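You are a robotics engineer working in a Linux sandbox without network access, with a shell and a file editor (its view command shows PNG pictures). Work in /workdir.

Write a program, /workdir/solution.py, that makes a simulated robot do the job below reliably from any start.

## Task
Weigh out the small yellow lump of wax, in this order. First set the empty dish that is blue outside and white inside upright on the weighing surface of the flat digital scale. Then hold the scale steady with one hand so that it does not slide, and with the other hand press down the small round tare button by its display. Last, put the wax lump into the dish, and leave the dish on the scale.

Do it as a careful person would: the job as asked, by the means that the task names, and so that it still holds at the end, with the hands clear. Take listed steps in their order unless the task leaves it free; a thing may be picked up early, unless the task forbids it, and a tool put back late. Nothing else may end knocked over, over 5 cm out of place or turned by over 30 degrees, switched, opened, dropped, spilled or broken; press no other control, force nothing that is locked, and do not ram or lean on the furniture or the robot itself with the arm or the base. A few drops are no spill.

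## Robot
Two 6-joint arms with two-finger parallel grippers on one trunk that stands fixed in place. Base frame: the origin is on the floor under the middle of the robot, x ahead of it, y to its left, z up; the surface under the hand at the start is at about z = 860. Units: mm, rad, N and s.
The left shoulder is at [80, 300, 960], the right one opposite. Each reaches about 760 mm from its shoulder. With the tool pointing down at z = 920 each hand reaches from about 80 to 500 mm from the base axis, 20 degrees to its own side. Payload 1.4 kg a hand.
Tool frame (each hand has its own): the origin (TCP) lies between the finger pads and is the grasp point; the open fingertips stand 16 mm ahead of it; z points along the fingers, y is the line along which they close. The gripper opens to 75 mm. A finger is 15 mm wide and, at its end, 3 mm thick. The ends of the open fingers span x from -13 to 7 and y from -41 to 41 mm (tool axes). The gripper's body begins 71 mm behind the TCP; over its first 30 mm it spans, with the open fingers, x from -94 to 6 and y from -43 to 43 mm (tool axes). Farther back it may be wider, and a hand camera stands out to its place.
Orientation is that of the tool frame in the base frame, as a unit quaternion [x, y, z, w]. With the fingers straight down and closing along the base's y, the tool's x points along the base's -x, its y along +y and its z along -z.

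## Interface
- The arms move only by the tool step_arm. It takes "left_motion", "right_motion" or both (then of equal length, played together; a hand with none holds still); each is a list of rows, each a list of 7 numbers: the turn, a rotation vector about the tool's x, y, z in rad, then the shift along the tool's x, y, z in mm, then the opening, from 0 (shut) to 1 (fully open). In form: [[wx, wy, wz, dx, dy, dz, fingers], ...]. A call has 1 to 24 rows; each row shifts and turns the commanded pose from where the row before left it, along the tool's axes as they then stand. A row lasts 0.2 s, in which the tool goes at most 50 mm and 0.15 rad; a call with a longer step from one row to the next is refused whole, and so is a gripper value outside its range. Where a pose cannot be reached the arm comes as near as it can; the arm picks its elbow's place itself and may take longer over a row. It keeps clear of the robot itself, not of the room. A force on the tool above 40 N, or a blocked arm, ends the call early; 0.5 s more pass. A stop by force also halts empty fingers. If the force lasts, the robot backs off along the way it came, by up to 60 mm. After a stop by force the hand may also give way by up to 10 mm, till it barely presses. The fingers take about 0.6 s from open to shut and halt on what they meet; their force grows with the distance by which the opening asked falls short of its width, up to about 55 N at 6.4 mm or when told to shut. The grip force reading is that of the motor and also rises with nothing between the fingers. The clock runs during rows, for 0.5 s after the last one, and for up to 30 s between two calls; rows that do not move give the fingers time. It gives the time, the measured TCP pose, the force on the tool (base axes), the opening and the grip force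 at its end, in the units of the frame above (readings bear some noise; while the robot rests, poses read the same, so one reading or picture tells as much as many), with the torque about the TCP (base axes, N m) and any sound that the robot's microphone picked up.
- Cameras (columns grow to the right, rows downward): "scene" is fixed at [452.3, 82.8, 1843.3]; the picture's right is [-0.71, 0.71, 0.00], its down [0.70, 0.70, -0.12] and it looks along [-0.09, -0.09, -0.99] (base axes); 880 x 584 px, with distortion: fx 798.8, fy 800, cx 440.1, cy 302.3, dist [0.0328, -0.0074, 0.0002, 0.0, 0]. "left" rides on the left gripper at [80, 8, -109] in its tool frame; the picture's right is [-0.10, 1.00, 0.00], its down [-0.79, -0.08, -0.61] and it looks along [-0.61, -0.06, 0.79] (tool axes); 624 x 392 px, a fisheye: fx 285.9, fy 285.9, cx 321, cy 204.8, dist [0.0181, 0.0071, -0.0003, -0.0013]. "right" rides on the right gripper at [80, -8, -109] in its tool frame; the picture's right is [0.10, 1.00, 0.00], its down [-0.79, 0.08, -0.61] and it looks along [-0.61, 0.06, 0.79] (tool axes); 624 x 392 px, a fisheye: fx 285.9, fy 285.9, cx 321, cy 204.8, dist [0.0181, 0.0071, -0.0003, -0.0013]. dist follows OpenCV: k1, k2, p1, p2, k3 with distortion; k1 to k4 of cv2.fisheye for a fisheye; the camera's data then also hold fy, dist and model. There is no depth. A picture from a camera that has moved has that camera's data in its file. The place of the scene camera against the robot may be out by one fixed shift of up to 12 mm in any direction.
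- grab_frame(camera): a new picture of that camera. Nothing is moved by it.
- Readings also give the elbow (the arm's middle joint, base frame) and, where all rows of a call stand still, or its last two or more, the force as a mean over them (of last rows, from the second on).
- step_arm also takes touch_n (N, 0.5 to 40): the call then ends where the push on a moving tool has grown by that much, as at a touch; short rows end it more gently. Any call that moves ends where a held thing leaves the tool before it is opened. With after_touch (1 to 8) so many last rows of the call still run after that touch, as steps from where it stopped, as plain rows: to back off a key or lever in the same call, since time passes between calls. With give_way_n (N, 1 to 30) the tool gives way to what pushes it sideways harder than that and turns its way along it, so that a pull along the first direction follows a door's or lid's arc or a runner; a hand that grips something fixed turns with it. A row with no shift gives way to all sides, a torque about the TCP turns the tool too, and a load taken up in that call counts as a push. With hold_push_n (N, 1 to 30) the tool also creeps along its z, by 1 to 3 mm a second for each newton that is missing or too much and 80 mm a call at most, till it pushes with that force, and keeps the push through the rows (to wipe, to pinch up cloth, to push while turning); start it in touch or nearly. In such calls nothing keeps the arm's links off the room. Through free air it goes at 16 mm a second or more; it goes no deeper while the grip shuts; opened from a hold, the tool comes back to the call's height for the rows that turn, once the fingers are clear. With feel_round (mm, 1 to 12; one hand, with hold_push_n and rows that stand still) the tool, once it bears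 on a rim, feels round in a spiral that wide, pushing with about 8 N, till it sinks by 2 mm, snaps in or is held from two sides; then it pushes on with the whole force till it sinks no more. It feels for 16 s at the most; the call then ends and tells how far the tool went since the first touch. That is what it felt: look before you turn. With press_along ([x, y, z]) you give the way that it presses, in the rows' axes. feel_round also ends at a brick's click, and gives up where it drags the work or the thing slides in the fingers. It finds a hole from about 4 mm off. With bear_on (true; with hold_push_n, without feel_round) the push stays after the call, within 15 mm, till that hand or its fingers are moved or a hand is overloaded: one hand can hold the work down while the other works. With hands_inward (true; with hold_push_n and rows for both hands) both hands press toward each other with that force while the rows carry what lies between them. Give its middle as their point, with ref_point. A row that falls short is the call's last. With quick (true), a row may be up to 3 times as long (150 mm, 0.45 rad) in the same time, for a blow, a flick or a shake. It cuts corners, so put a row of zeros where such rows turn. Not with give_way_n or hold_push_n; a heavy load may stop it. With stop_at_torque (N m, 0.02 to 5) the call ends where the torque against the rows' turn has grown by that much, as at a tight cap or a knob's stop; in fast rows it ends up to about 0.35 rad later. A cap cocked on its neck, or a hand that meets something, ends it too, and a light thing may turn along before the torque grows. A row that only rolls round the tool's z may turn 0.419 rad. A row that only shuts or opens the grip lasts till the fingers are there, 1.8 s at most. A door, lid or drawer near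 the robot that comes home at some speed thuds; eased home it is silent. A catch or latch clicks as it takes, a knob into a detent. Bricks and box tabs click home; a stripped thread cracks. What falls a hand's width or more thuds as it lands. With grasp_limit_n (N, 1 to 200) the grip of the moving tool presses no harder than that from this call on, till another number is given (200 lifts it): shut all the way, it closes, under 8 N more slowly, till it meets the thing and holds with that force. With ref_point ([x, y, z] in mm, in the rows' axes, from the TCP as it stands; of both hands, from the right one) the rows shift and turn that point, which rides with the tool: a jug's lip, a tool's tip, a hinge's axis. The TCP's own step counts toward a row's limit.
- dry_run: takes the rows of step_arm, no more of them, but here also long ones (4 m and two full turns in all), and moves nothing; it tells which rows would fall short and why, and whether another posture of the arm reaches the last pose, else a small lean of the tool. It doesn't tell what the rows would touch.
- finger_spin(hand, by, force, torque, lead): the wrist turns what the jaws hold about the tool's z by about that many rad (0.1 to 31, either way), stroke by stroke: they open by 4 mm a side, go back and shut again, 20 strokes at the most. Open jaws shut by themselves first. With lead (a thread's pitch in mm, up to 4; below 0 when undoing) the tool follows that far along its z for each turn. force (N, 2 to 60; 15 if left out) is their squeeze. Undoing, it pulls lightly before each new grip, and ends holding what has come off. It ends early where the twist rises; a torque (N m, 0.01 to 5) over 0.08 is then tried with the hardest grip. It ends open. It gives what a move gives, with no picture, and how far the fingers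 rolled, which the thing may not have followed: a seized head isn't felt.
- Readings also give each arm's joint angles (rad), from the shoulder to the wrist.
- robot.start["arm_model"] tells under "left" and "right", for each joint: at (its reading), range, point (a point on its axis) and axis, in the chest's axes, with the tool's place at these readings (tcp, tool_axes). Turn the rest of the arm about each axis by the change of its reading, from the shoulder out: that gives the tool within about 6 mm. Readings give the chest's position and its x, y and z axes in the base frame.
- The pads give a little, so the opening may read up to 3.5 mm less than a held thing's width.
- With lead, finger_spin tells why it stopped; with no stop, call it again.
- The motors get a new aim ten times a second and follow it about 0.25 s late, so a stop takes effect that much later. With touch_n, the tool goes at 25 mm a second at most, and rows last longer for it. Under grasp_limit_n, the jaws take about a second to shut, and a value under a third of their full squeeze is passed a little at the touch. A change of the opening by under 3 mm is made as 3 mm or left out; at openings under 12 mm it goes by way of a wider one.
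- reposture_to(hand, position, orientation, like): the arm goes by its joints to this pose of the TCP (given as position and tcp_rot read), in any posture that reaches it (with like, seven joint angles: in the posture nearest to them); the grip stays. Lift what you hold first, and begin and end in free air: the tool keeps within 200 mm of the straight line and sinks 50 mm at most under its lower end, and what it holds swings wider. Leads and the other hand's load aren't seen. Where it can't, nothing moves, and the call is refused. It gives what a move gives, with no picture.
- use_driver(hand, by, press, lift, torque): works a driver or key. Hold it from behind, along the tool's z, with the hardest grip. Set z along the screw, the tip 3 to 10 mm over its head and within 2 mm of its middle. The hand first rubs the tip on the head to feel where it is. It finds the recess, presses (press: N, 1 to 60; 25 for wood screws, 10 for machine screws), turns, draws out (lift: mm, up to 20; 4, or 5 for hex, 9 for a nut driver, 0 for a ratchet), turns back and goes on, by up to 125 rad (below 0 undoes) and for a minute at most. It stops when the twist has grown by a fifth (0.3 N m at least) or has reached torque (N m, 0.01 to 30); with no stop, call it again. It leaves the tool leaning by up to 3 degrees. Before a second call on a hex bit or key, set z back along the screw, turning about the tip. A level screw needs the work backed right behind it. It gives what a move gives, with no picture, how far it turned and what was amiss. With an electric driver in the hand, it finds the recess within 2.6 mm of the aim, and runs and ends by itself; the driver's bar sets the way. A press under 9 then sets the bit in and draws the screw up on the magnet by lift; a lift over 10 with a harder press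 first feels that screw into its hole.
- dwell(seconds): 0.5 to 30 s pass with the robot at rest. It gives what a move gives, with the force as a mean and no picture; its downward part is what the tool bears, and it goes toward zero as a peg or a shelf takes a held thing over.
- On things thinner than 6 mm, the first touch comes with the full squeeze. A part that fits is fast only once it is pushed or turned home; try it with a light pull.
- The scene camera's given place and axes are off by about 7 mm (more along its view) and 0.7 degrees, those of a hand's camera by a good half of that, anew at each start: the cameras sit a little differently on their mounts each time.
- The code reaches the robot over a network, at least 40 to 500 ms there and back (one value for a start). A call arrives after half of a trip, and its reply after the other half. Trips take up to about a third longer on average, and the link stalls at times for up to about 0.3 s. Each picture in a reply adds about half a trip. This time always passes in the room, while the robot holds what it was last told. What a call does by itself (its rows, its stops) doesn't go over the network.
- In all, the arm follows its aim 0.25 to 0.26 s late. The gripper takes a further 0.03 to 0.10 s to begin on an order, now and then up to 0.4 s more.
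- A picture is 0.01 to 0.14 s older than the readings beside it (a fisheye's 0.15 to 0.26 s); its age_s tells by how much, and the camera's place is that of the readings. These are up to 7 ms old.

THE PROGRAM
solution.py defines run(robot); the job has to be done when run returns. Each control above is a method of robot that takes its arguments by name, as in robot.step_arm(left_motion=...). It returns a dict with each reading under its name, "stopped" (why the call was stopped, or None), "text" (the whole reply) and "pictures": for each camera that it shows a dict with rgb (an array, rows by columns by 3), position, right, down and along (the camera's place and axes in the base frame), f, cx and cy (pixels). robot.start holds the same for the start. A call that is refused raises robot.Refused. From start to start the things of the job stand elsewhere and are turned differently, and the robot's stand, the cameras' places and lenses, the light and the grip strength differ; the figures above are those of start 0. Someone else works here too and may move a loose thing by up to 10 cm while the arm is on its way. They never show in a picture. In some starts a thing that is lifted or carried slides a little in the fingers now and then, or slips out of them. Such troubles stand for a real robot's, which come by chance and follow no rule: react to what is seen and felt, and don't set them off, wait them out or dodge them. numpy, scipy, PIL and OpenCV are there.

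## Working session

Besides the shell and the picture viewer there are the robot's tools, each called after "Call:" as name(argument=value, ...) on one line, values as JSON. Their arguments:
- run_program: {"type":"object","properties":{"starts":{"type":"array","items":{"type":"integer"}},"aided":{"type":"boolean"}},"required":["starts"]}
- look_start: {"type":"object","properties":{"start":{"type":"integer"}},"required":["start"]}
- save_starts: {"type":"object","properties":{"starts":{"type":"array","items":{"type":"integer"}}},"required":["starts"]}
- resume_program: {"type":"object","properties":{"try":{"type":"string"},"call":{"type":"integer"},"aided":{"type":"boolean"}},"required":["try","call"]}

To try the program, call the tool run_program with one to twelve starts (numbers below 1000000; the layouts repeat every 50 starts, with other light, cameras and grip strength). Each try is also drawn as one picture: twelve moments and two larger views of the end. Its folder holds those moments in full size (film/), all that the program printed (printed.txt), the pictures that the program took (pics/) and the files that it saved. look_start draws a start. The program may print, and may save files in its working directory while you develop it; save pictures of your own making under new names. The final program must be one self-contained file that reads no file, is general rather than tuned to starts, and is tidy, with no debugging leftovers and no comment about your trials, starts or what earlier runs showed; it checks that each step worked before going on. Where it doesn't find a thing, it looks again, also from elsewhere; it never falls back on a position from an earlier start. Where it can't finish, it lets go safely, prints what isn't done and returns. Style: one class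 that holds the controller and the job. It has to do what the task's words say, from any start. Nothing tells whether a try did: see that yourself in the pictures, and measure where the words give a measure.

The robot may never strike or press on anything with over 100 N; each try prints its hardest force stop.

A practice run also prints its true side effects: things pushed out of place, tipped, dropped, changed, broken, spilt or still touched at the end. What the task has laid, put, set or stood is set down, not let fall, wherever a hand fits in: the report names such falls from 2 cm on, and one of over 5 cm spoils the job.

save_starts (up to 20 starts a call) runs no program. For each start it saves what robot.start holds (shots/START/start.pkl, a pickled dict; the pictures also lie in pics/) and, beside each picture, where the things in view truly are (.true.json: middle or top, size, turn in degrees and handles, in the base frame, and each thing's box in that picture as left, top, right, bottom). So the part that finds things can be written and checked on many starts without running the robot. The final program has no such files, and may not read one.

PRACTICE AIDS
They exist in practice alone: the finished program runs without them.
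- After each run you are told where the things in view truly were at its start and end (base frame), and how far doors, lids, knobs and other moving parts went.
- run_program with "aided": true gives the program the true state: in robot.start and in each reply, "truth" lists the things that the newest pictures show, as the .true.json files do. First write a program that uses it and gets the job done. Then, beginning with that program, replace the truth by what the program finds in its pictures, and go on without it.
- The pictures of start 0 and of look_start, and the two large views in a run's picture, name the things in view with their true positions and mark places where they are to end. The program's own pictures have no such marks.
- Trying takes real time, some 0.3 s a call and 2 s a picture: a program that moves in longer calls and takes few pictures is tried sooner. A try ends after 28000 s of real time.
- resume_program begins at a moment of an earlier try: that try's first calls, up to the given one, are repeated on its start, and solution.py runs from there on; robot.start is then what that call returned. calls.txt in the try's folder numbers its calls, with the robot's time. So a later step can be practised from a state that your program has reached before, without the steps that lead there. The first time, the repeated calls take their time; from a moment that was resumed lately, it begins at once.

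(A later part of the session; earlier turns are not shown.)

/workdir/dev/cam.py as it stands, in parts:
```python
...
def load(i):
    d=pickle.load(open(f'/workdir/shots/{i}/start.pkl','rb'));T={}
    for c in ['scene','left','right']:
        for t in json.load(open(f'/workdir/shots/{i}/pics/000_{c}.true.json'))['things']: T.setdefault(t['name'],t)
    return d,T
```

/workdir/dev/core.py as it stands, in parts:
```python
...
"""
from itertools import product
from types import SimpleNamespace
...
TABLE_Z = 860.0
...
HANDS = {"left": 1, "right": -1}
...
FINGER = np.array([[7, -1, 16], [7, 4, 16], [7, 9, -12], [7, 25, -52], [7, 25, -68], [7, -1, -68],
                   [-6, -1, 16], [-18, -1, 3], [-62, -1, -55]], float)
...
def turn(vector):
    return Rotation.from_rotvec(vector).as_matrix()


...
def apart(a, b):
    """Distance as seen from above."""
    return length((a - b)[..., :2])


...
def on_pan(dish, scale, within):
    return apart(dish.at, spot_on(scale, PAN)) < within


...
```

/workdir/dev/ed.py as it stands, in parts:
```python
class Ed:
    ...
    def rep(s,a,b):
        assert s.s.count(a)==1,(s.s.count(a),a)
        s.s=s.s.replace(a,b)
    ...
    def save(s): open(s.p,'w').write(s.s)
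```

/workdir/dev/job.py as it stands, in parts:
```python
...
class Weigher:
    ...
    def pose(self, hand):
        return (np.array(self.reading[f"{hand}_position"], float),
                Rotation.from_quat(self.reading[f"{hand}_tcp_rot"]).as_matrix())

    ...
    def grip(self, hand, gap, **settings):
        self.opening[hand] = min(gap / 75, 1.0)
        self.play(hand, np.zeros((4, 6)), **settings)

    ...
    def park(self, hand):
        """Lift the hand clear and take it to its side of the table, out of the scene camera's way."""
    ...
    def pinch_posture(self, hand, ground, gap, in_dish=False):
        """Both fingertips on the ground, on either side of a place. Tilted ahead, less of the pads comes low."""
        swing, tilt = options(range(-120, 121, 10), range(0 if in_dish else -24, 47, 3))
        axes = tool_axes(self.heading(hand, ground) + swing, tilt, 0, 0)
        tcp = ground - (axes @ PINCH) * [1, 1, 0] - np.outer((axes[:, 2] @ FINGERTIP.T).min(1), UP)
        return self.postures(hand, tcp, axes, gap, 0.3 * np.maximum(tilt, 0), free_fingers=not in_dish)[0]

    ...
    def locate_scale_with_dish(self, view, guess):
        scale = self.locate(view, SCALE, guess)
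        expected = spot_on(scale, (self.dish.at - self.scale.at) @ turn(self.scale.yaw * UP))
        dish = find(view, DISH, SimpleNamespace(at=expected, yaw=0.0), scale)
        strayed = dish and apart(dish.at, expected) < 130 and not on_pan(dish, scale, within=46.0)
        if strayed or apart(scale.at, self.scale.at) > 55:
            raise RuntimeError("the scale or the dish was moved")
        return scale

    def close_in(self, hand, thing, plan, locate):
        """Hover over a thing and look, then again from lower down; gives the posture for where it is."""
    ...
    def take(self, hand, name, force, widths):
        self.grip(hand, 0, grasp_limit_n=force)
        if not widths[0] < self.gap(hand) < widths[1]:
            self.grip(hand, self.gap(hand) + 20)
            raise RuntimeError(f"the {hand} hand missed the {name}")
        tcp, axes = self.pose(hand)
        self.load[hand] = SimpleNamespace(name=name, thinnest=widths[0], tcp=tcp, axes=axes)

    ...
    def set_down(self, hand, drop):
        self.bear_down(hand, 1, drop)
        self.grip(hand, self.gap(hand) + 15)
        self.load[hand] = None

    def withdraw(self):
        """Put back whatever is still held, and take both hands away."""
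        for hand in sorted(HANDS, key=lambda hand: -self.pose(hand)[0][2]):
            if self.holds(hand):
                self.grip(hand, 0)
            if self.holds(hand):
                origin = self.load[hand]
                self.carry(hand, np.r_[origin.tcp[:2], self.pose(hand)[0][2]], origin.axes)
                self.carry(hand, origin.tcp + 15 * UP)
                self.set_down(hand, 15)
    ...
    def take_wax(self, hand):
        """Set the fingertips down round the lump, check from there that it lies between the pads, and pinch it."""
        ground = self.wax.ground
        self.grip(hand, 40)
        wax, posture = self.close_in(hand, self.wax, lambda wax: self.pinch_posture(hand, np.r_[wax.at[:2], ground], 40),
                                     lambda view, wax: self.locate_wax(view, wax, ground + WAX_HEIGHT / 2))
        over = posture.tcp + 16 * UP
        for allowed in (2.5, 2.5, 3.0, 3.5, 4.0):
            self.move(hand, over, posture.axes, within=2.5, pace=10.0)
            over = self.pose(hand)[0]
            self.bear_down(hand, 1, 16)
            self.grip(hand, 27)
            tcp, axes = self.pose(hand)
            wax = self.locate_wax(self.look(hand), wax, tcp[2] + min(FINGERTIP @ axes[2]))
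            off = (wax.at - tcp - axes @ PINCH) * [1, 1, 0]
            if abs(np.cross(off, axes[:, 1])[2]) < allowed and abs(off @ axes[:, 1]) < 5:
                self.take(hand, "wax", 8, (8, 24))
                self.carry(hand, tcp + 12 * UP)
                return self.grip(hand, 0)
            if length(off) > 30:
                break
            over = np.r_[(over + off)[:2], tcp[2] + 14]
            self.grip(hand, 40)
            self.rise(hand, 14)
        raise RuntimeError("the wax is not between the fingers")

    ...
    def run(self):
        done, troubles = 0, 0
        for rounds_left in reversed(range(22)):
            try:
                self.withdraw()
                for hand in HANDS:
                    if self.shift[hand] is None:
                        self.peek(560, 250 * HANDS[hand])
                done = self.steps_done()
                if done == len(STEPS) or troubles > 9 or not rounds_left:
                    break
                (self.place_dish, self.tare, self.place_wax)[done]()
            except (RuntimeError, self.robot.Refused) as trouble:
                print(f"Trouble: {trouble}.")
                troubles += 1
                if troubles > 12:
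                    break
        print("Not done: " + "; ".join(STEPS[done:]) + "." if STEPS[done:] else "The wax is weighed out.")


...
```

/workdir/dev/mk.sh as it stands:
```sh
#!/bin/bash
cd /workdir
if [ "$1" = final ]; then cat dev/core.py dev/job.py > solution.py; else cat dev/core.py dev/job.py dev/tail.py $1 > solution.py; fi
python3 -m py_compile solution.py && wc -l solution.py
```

```bash
cd /workdir; cat dev/tail.py; cat dev/tr.sh; cat dev/track.py; cat dev/ed.py; ls runs | tail -20
```

```text
# ======== development wrapper ========
import pickle as _pickle, time as _time, traceback as _tb
_LOG = []
_F = open('trace.txt', 'w')
np.set_printoptions(precision=1, suppress=True, linewidth=220)
def _w(*a):
    print(*a, file=_F); _F.flush()
class _Spy:
    def __init__(s, robot):
        s.r = robot; s.start = robot.start; s.Refused = robot.Refused; s.n = 0; s.last = robot.start
        if 'left' not in robot.start['pictures']:
            r = robot.step_arm(left_motion=[[0] * 6 + [1]] * 4, right_motion=[[0] * 6 + [1]] * 4)
            s.start = s.last = {**robot.start, **r, 'pictures': {h: robot.grab_frame(camera=h)['pictures'][h] for h in HANDS}}
    def step_arm(s, **kw):
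        s.n += 1
        r = s.last = s.r.step_arm(**kw)
        h = 'left' if 'left_motion' in kw else 'right'
        extra = [l for l in r['text'].split('\n') if l.split(':')[0] not in r or 'sound' in l]
        _w('      #%d t%.1f' % (s.n, r['time_s']), h[0], len(kw[h + '_motion']), {k: v for k, v in kw.items() if 'motion' not in k and k != 'press_along'} or '',
           np.array(r[h + '_position']), 'F', np.array(r[h + '_force']), 'g', r[h + '_finger_gap'], r[h + '_finger_force'], r['stopped'] or '', extra or '')
        _LOG.append(('step', s.n, kw, {k: v for k, v in r.items() if k != 'pictures'}))
        return r
    def grab_frame(s, camera):
        s.n += 1
        r = s.r.grab_frame(camera=camera)
        T = {t['name']: t for t in r.get('truth', [])}
        _w('      #%d look' % s.n, camera, [(k[-6:], T[k].get('centre'), T[k].get('tilt', T[k].get('now'))) for k in ('weighing dish', 'wax lump', 'pigment scale', 'pigment scale tare button') if k in T] or '')
        _LOG.append(('look', s.n, camera, {k: v for k, v in s.last.items() if k not in ('pictures', 'arm_model')}, r.get('truth')))
        return r
    def dwell(s, **k):
        s.n += 1; return s.r.dwell(**k)
    def __getattr__(s, k): return getattr(s.r, k)
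def _short(v):
    if isinstance(v, SimpleNamespace):
        if hasattr(v, 'rgb'): return 'view'
        if hasattr(v, 'edges'): return 'SCALE' if v is SCALE else 'DISH'
        return '<' + ' '.join(f'{k}={_short(x)}' for k, x in vars(v).items() if k in ('at', 'yaw', 'mark', 'share', 'tcp', 'cost', 'axes', 'in_dish')) + '>'
    if isinstance(v, np.ndarray) and v.shape == (3, 3):
        return 'R(slant %.0f hd %.0f x%s)' % (np.degrees(np.arccos(min(1, -v[2, 2]))), np.degrees(np.arctan2(v[1, 2], v[0, 2])), v[:, 0])
    if isinstance(v, (float, np.floating)): return '%.2f' % v
    if isinstance(v, (tuple, list)): return '(' + ','.join(map(_short, v)) + ')'
    return '' if callable(v) else str(v)
def _wrap(owner, name, pre=False):
    f = owner[name] if isinstance(owner, dict) else getattr(owner, name)
    def g(*a, **k):
        shown = [x for x in a if not isinstance(x, Weigher)]
        if pre: _w(('    ' if name == 'move' else '') + name, *map(_short, shown), k or '')
        out = f(*a, **k)
        if not pre: _w('  ' + name, _short(shown[1]) if name == 'fit' else '', '->', _short(out))
        if name in ('fit', 'find_wax'): _draw(name, a, out)
        return out
    if isinstance(owner, dict): owner[name] = g
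    else: setattr(owner, name, g)
def _draw(name, a, out):
    v = a[0]
    if out is None: return
    if name == 'fit':
        uv = out.pixels(a[1].edges((v.at - out.at) @ turn(out.yaw * UP)).points)
        if v.tip is not None: _w('      tip in thing', (v.tip - out.at) @ turn(out.yaw * UP))
    else: uv = project(v, out.at[None])
    _LOG.append(('fit', _SPY[0].n, uv, getattr(out, 'share', 1)))
_SPY = []
for _n in ('fit', 'find_wax', 'text_width', 'camera_shift', 'has_dish_colours'): _wrap(globals(), _n)
for _n in ('rim_posture', 'pinch_posture', 'two_hand_postures'): _wrap(Weigher, _n)
for _n in ('move', 'place_dish', 'tare', 'place_wax', 'survey', 'withdraw', 'set_down', 'bear_down'): _wrap(Weigher, _n, True)
def run(robot):
    _SPY.append(_Spy(robot))
    try:
        Weigher(_SPY[0]).run()
    except Exception:
        print(_tb.format_exc()[-900:])
    _pickle.dump(_LOG, open('log.pkl', 'wb'))
#!/bin/bash
grep -v '    move\|fit SC\|tip in\|has_dish\|text_w\|rim_post\|pinch_post\|camera_sh\|fit DISH.*share=0\.[0-5]' runs/$1*/trace.txt | sed 's/, (. scale.*//; s/the commanded pose.*//; s/^ *//' | cut -c1-150
import sys,re,glob,ast
for pre in sys.argv[1:]:
  for run in sorted(glob.glob('runs/'+pre+'*')):
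    print(run);last={};out=[]
    for l in open(run+'/trace.txt'):
        if re.match(r'(place_|tare|set_down)',l): out.append('\n  '+l.split()[0] if l[0]!='s' else 'set')
        m=re.match(r'\s+#(\d+) look (\w+) (\[.*\])',l)
        if m:
            for k,c,t in ast.literal_eval(m[3]):
                if k=='button': continue
                if k in last and max(abs(a-b) for a,b in zip(c,last[k]))>2: out.append('#%s %s%s%s'%(m[1],k.split()[-1],tuple(int(a) for a in c),' t%d'%t if t else ''))
                if k not in last or max(abs(a-b) for a,b in zip(c,last[k]))>2: last[k]=c
        m=re.match(r'\s+#(\d+) .*stopped in(.{45})',l)
        if m: out.append('#%s STOP%s'%(m[1],m[2][20:]))
        m=re.match(r"\s+#(\d+) .*grasp_limit_n.* g ([\d.]+)",l)
        if m and float(m[2])>0: out.append('#%s gap%s'%(m[1],m[2]))
    print(' '.join(out)[1:])
class Ed:
    def __init__(s,p): s.p=p; s.s=open(p).read()
    def rep(s,a,b):
        assert s.s.count(a)==1,(s.s.count(a),a)
        s.s=s.s.replace(a,b)
    def between(s,a,b,new):
        i=s.s.index(a);j=s.s.index(b,i);s.s=s.s[:i]+new+s.s[j:]
    def save(s): open(s.p,'w').write(s.s)
021_start29
021_start5
021_start52
021_start60
021_start62
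021_start63
021_start8
022_start63
023_start63
024_start63
025_start53
025_start70
026_start51
026_start54
026_start56
026_start57
026_start59
026_start63
026_start64
026_start66
```

```bash
cd /workdir; python3 dev/track.py 026_start63; grep -n '' runs/026_start63/trace.txt | sed -n '/^[0-9]*:tare/,/#54 /p' | grep -v 'fit \|tip in\|has_dish' | cut -c1-230; ls runs/026_start63 runs/026_start63/film; cat runs/026_start63/calls.txt | sed -n 38,56p | cut -c1-150
```

```text
runs/026_start63
  place_dish #15 gap11.0 #22 dish(563, -14, 912) t4 set #28 dish(571, -20, 893) 
  tare #53 dish(541, -19, 893) 
  place_wax #100 gap15.1 #108 lump(577, -72, 931) t14 #111 lump(545, -23, 926) t14 set #119 dish(544, -21, 893) #119 lump(549, -18, 891)
96:tare 
97:  two_hand_postures  -> (<tcp=[431.4 -24.2 892.6] axes=R(slant 14 hd -87 x[-1.  -0.3  0.1]) cost=4.83>,<tcp=[ 489.9 -125.1  895.6] axes=R(slant 14 hd 68 x[-0.8  0.6  0.1]) cost=4.84>)
98:      #29 t72.8 l 4 {'grasp_limit_n': 25} [294.8 516.4 961.2] F [-0.4  0.  -0.5] g 0.0 37.4  
99:    move left [430.4  -6.6 962.6] R(slant 14 hd -87 x[-1.  -0.3  0.1]) {'within': 8.0}
100:      #30 t78.2 l 24  [428.1  11.  965.6] F [-8.2  4.8 -4. ] g 0.0 37.4  
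101:      #31 t79.5 l 4  [432.3  -4.4 965.4] F [-5.8  4.6 -1.9] g 0.0 37.5  
102:      #32 look left [('g dish', [571.0, -20.0, 893.0], 0), ('x lump', [584.0, -190.0, 865.0], 0), (' scale', [545.0, -20.0, 869.0], 0), ('button', [504.0, -114.0, 879.0], -0.0)]
119:    move left [445.4  -7.1 922.9] R(slant 14 hd -87 x[-1.  -0.3  0.1]) {'within': 8.0}
120:      #33 t85.0 l 5  [443.1  -8.  923.1] F [-5.2  1.9 -1.2] g 0.0 37.0  
121:      #34 look left [('g dish', [571.0, -20.0, 893.0], 0), ('x lump', [584.0, -190.0, 865.0], 0), (' scale', [545.0, -20.0, 869.0], 0), ('button', [504.0, -114.0, 879.0], -0.0)]
132:    move left [446.2 -14.3 908.6] R(slant 14 hd -87 x[-1.  -0.3  0.1]) {'within': 2.5, 'pace': 10.0}
133:      #35 t88.1 l 5  [446.2 -13.1 907.2] F [-2.6  2.7 -0.1] g 0.0 36.8  
134:bear_down left 6 12 {'bear_on': True}
135:      #36 t91.5 l 14 {'hold_push_n': 6, 'bear_on': True} [447.3 -14.2 895.8] F [ 6.6 -2.   6.7] g 0.0 37.4  
136:      #37 t96.4 r 4 {'grasp_limit_n': 25} [ 303.8 -522.9  966. ] F [0.  0.4 0.8] g 0.0 9.8  
137:    move right [ 501.  -129.6  965.6] R(slant 14 hd 68 x[-0.8  0.6  0.1]) {'within': 8.0}
138:      #38 t101.6 r 23  [ 499.5 -130.7  968.5] F [-11.8  -3.1  -4.3] g 0.0 10.3  
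139:      #39 look right [('g dish', [571.0, -20.0, 893.0], 0), ('x lump', [584.0, -190.0, 865.0], 0), (' scale', [545.0, -20.0, 869.0], 0), ('button', [504.0, -114.0, 879.0], -0.0)]
145:    move right [ 504.5 -116.2  927.5] R(slant 14 hd 68 x[-0.8  0.6  0.1]) {'within': 8.0}
146:      #40 t104.1 r 5  [ 503.3 -115.   927.1] F [ 1.9 -0.3  0.8] g 0.0 10.5  
147:      #41 look right [('g dish', [571.0, -20.0, 893.0], 0), ('x lump', [584.0, -190.0, 865.0], 0), (' scale', [545.0, -20.0, 869.0], 0), ('button', [504.0, -114.0, 879.0], -0.0)]
153:    move right [ 506.7 -107.5  912.2] R(slant 14 hd 68 x[-0.8  0.6  0.1]) {'within': 2.5, 'pace': 10.0}
154:      #42 t106.5 r 5  [ 506.7 -107.6  911.1] F [6.5 1.1 2. ] g 0.0 10.2  
155:bear_down right 5 12 
156:      #43 t109.9 r 14 {'hold_push_n': 5} [ 506.7 -107.6  897.5] F [9.4 0.9 6.8] g 0.0 9.5  
157:    move right [ 506.7 -107.6  927.5] {'within': 6.0, 'pace': 15.0}
158:      #44 t111.5 r 5  [ 506.9 -106.8  919.4] F [-9.  -2.5 -1.9] g 0.0 10.2  
159:      #45 t112.6 r 3  [ 507.1 -109.3  927.8] F [-3.6 -2.3 -2.1] g 0.0 10.3  
160:withdraw 
161:    move right [ 505.9 -112.4  955. ] 
162:      #47 t115.6 r 4  [ 505.8 -111.   955.3] F [-3.8 -0.7 -2.2] g 0.0 10.6  
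163:    move right [ 300. -520.  965.] R(slant 12 hd -40 x[-0.7  0.6 -0.2]) 
164:      #48 t121.0 r 24  [ 296.9 -517.8  959.6] F [-1.7  2.  -0.1] g 0.0 10.2  
165:    move left [446.7  -6.2 955. ] 
166:      #49 t122.5 l 5  [444.4  -9.8 927.2] F [ 3.9 -2.2 -0.8] g 0.0 37.6  
167:      #50 t123.9 l 4  [445.7  -8.  954.7] F [-1.3 -0.3 -2.2] g 0.0 36.9  
168:    move left [300. 520. 965.] R(slant 12 hd 40 x[-0.7 -0.6 -0.2]) 
169:      #51 t129.3 l 24  [303.3 504.2 963.3] F [-2.1 -4.  -2.7] g 0.0 37.5  
170:      #52 t130.7 l 4  [297.9 521.  963.2] F [-2.6 -3.3 -1.5] g 0.0 37.1  
171:survey scale dish display wax 
172:      #53 look scene [('g dish', [541.0, -19.0, 893.0], 0), ('x lump', [584.0, -190.0, 865.0], 0), (' scale', [545.0, -20.0, 869.0], 0), ('button', [504.0, -114.0, 879.0], -0.0)]
176:  text_width  -> None
181:  find_wax  -> <at=[ 568.5 -199.5  880. ] yaw=0.00>
182:      #54 t135.6 r 4  [ 296.8 -518.8  959.6] F [-1.6  2.3 -0.9] g 74.9 0.1  
runs/026_start63:
calls.txt
film
film.png
log.pkl
pics
printed.txt
solution.py
trace.txt

runs/026_start63/film:
00_0s.png
01_11s.png
02_28s.png
03_54s.png
04_73s.png
05_91s.png
06_121s.png
07_141s.png
08_168s.png
09_212s.png
10_251s.png
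11_285s.png
38 101.6 s step_arm
39 101.6 s grab_frame
40 104.1 s step_arm
41 104.1 s grab_frame
42 106.5 s step_arm
43 109.9 s step_arm
44 111.5 s step_arm
45 112.6 s step_arm
46 114.2 s dwell
47 115.6 s step_arm
48 121.0 s step_arm
49 122.5 s step_arm
50 123.9 s step_arm
51 129.3 s step_arm
52 130.7 s step_arm
53 130.7 s grab_frame
54 135.6 s step_arm
55 141.0 s step_arm
56 145.0 s step_arm
```

```bash
cd /workdir; python3 dev/track.py 021_start63 022_start63 023_start63 024_start63; cat > dev/t24.py <<'E'
import sys,pickle,numpy as np
sys.path.insert(0,'dev')
from core import *
np.set_printoptions(precision=1,suppress=True,linewidth=200)
L=pickle.load(open('runs/026_start63/log.pkl','rb'))
st=pickle.load(open('shots/13/start.pkl','rb'))
prev=None
for e in L:
    if e[0]!='step': continue
    _,n,kw,r=e
    h='left' if 'left_motion' in kw else 'right'
    if 44<=n<=52:
        p=np.array(prev[h+'_position']);R=Rotation.from_quat(prev[h+'_tcp_rot']).as_matrix()
        low=[]
        for row in kw[h+'_motion']:
            p=p+R@np.array(row[3:6]);R=R@turn(row[:3])
            pts=p+np.vstack([FINGER,FINGER*[1,-1,1]])@R.T
            d=np.hypot(np.maximum(apart(pts,np.array([571,-20,0]))-41,0),np.maximum(pts[:,2]-908,0))
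            low.append(d.min())
        print(n,h,np.array(low))
    prev=r
E
python3 dev/t24.py
```

```text
runs/021_start63
  place_dish #15 gap12.5 #16 STOPthe held thing left the t #20 dish(542, 257, 875) 
  place_dish #30 gap11.8 #36 dish(563, -15, 911) t1 set #42 dish(568, -19, 893) 
  tare 
  place_wax #93 lump(588, -184, 865) #100 gap17.0 #110 lump(590, -65, 927) t53 #112 lump(570, -22, 932) t52 set #120 lump(580, -12, 891)
runs/022_start63

runs/023_start63

runs/024_start63

44 right [59.6 60.3 60.3 60.5 60.5]
45 right [60.7 62.5 62.5]
47 right [63.5 68.7 72.2 72.2]
48 right [ 72.6  78.5  88.2 101.8 119.2 140.  163.8 190.3 218.8 248.8 279.8 311.1 342.2 370.2 396.7 421.2 443.6 463.4 480.2 493.6 503.4 509.4 511.4 511.4]
49 left [60.6 68.2 77.1 82.1 82.1]
50 left [72.1 76.9 80.1 80.1]
51 left [ 79.   81.2  85.5  92.2 101.9 115.  131.4 150.4 172.5 197.3 224.3 252.4 281.4 312.5 342.1 371.4 397.7 421.9 445.7 467.6 487.3 504.5 519.  530.5]
52 left [539.6 544.7 546.4 546.4]
```

View /workdir/runs/026_start63/film/06_121s.png

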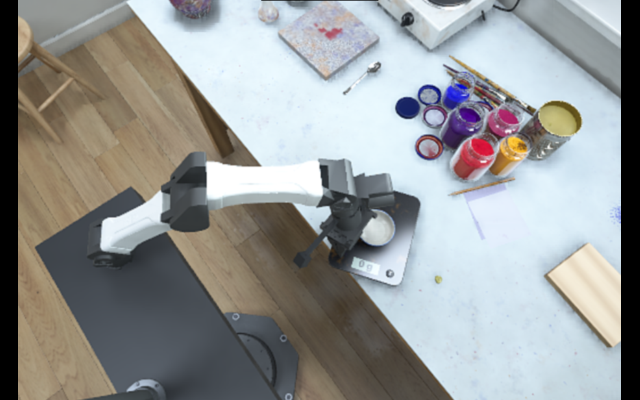

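```bash
cd /workdir; python3 - <<'E'
from PIL import Image
fs=['04_73s','05_91s','06_121s','07_141s']
o=Image.new('RGB',(4*420,420))
for i,f in enumerate(fs):
    o.paste(Image.open(f'runs/026_start63/film/{f}.png').crop((305,165,445,305)).resize((420,420),Image.LANCZOS),(420*i,0))
o.save('viz/a.png')
E
```

```text
(no output)
```

View /workdir/viz/a.png

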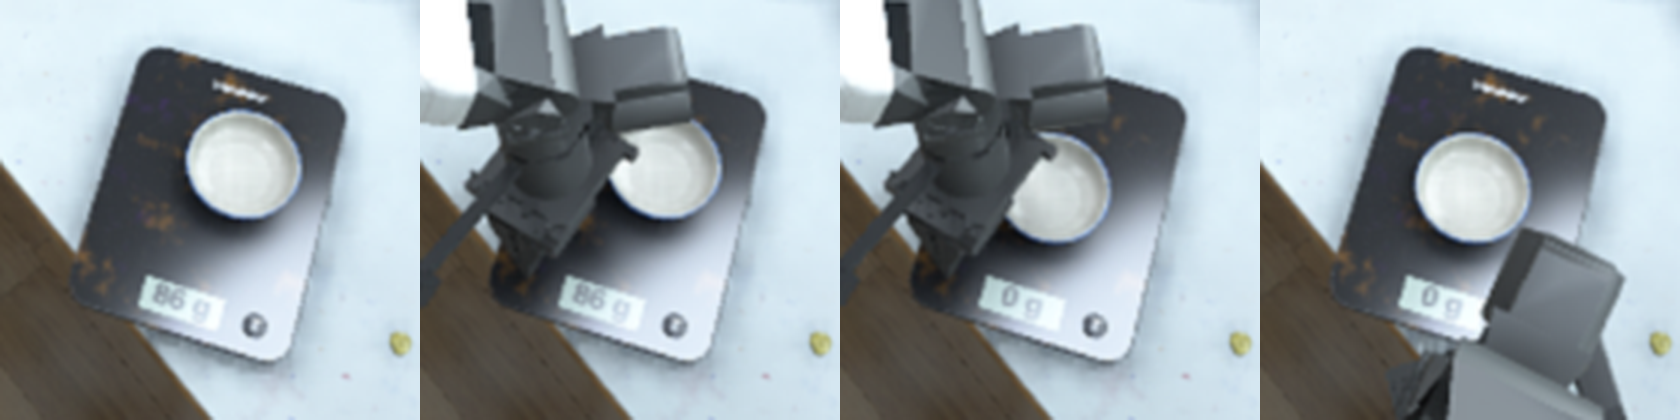

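```bash
cd /workdir; python3 - <<'E'
import sys; sys.path.insert(0,'dev')
from ed import Ed
e=Ed('dev/job.py')
e.rep('''        strayed = dish and apart(dish.at, expected) < 130 and not on_pan(dish, scale, within=46.0)
        if strayed or apart(scale.at, self.scale.at) > 55:''','''        clear = dish and dish.share > 0.75 and apart(dish.at, expected) < 130
        if (clear and not on_pan(dish, scale, within=46.0)) or apart(scale.at, self.scale.at) > 55:''')
e.rep('self.take(hand, "wax", 8, (8, 24))','self.take(hand, "wax", 8, (5, 24))')
e.rep('''        ground = self.wax.ground
        self.grip(hand, 40)
        wax, posture = self.close_in(hand, self.wax, lambda wax: self.pinch_posture(hand, np.r_[wax.at[:2], ground], 40),
''','''        ground = self.wax.ground
        self.grip(hand, 40)
        wax, posture = self.close_in(hand, self.wax,
                                     lambda wax: self.pinch_posture(hand, np.r_[wax.at[:2], ground], 40),
''')
e.rep('''            self.load[hand] = None
            self.park(hand)

''','''            self.load[hand] = None
            self.park(hand)

    def let_go(self):
        """Lower whatever could not be put back straight down, and release it there."""
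        for hand in filter(self.holds, HANDS):
            with suppress(RuntimeError, self.robot.Refused):
                self.set_down(hand, self.pose(hand)[0][2] - TABLE_Z)
                self.park(hand)

''')
e.rep('''                    break
        print("Not done''','''                    break
        self.let_go()
        print("Not done''')
e.save()
e=Ed('dev/core.py')
e.rep('from itertools import product','from contextlib import suppress\nfrom itertools import product')
e.save()
E
dev/mk.sh final; awk 'length>120{print FILENAME": "FNR": "length}' solution.py; for c in $(grep -o '^[A-Z_]* =' solution.py | cut -d' ' -f1) $(grep -o 'def [a-z_]*' solution.py | cut -d' ' -f2); do n=$(grep -cw $c solution.py); [ $n -lt 2 ] && echo unused $c; done; python3 -m pyflakes solution.py 2>&1 | head; dev/mk.sh
```

```text
1001 solution.py
unused __init__
python3.13: No module named pyflakes
1075 solution.py
```

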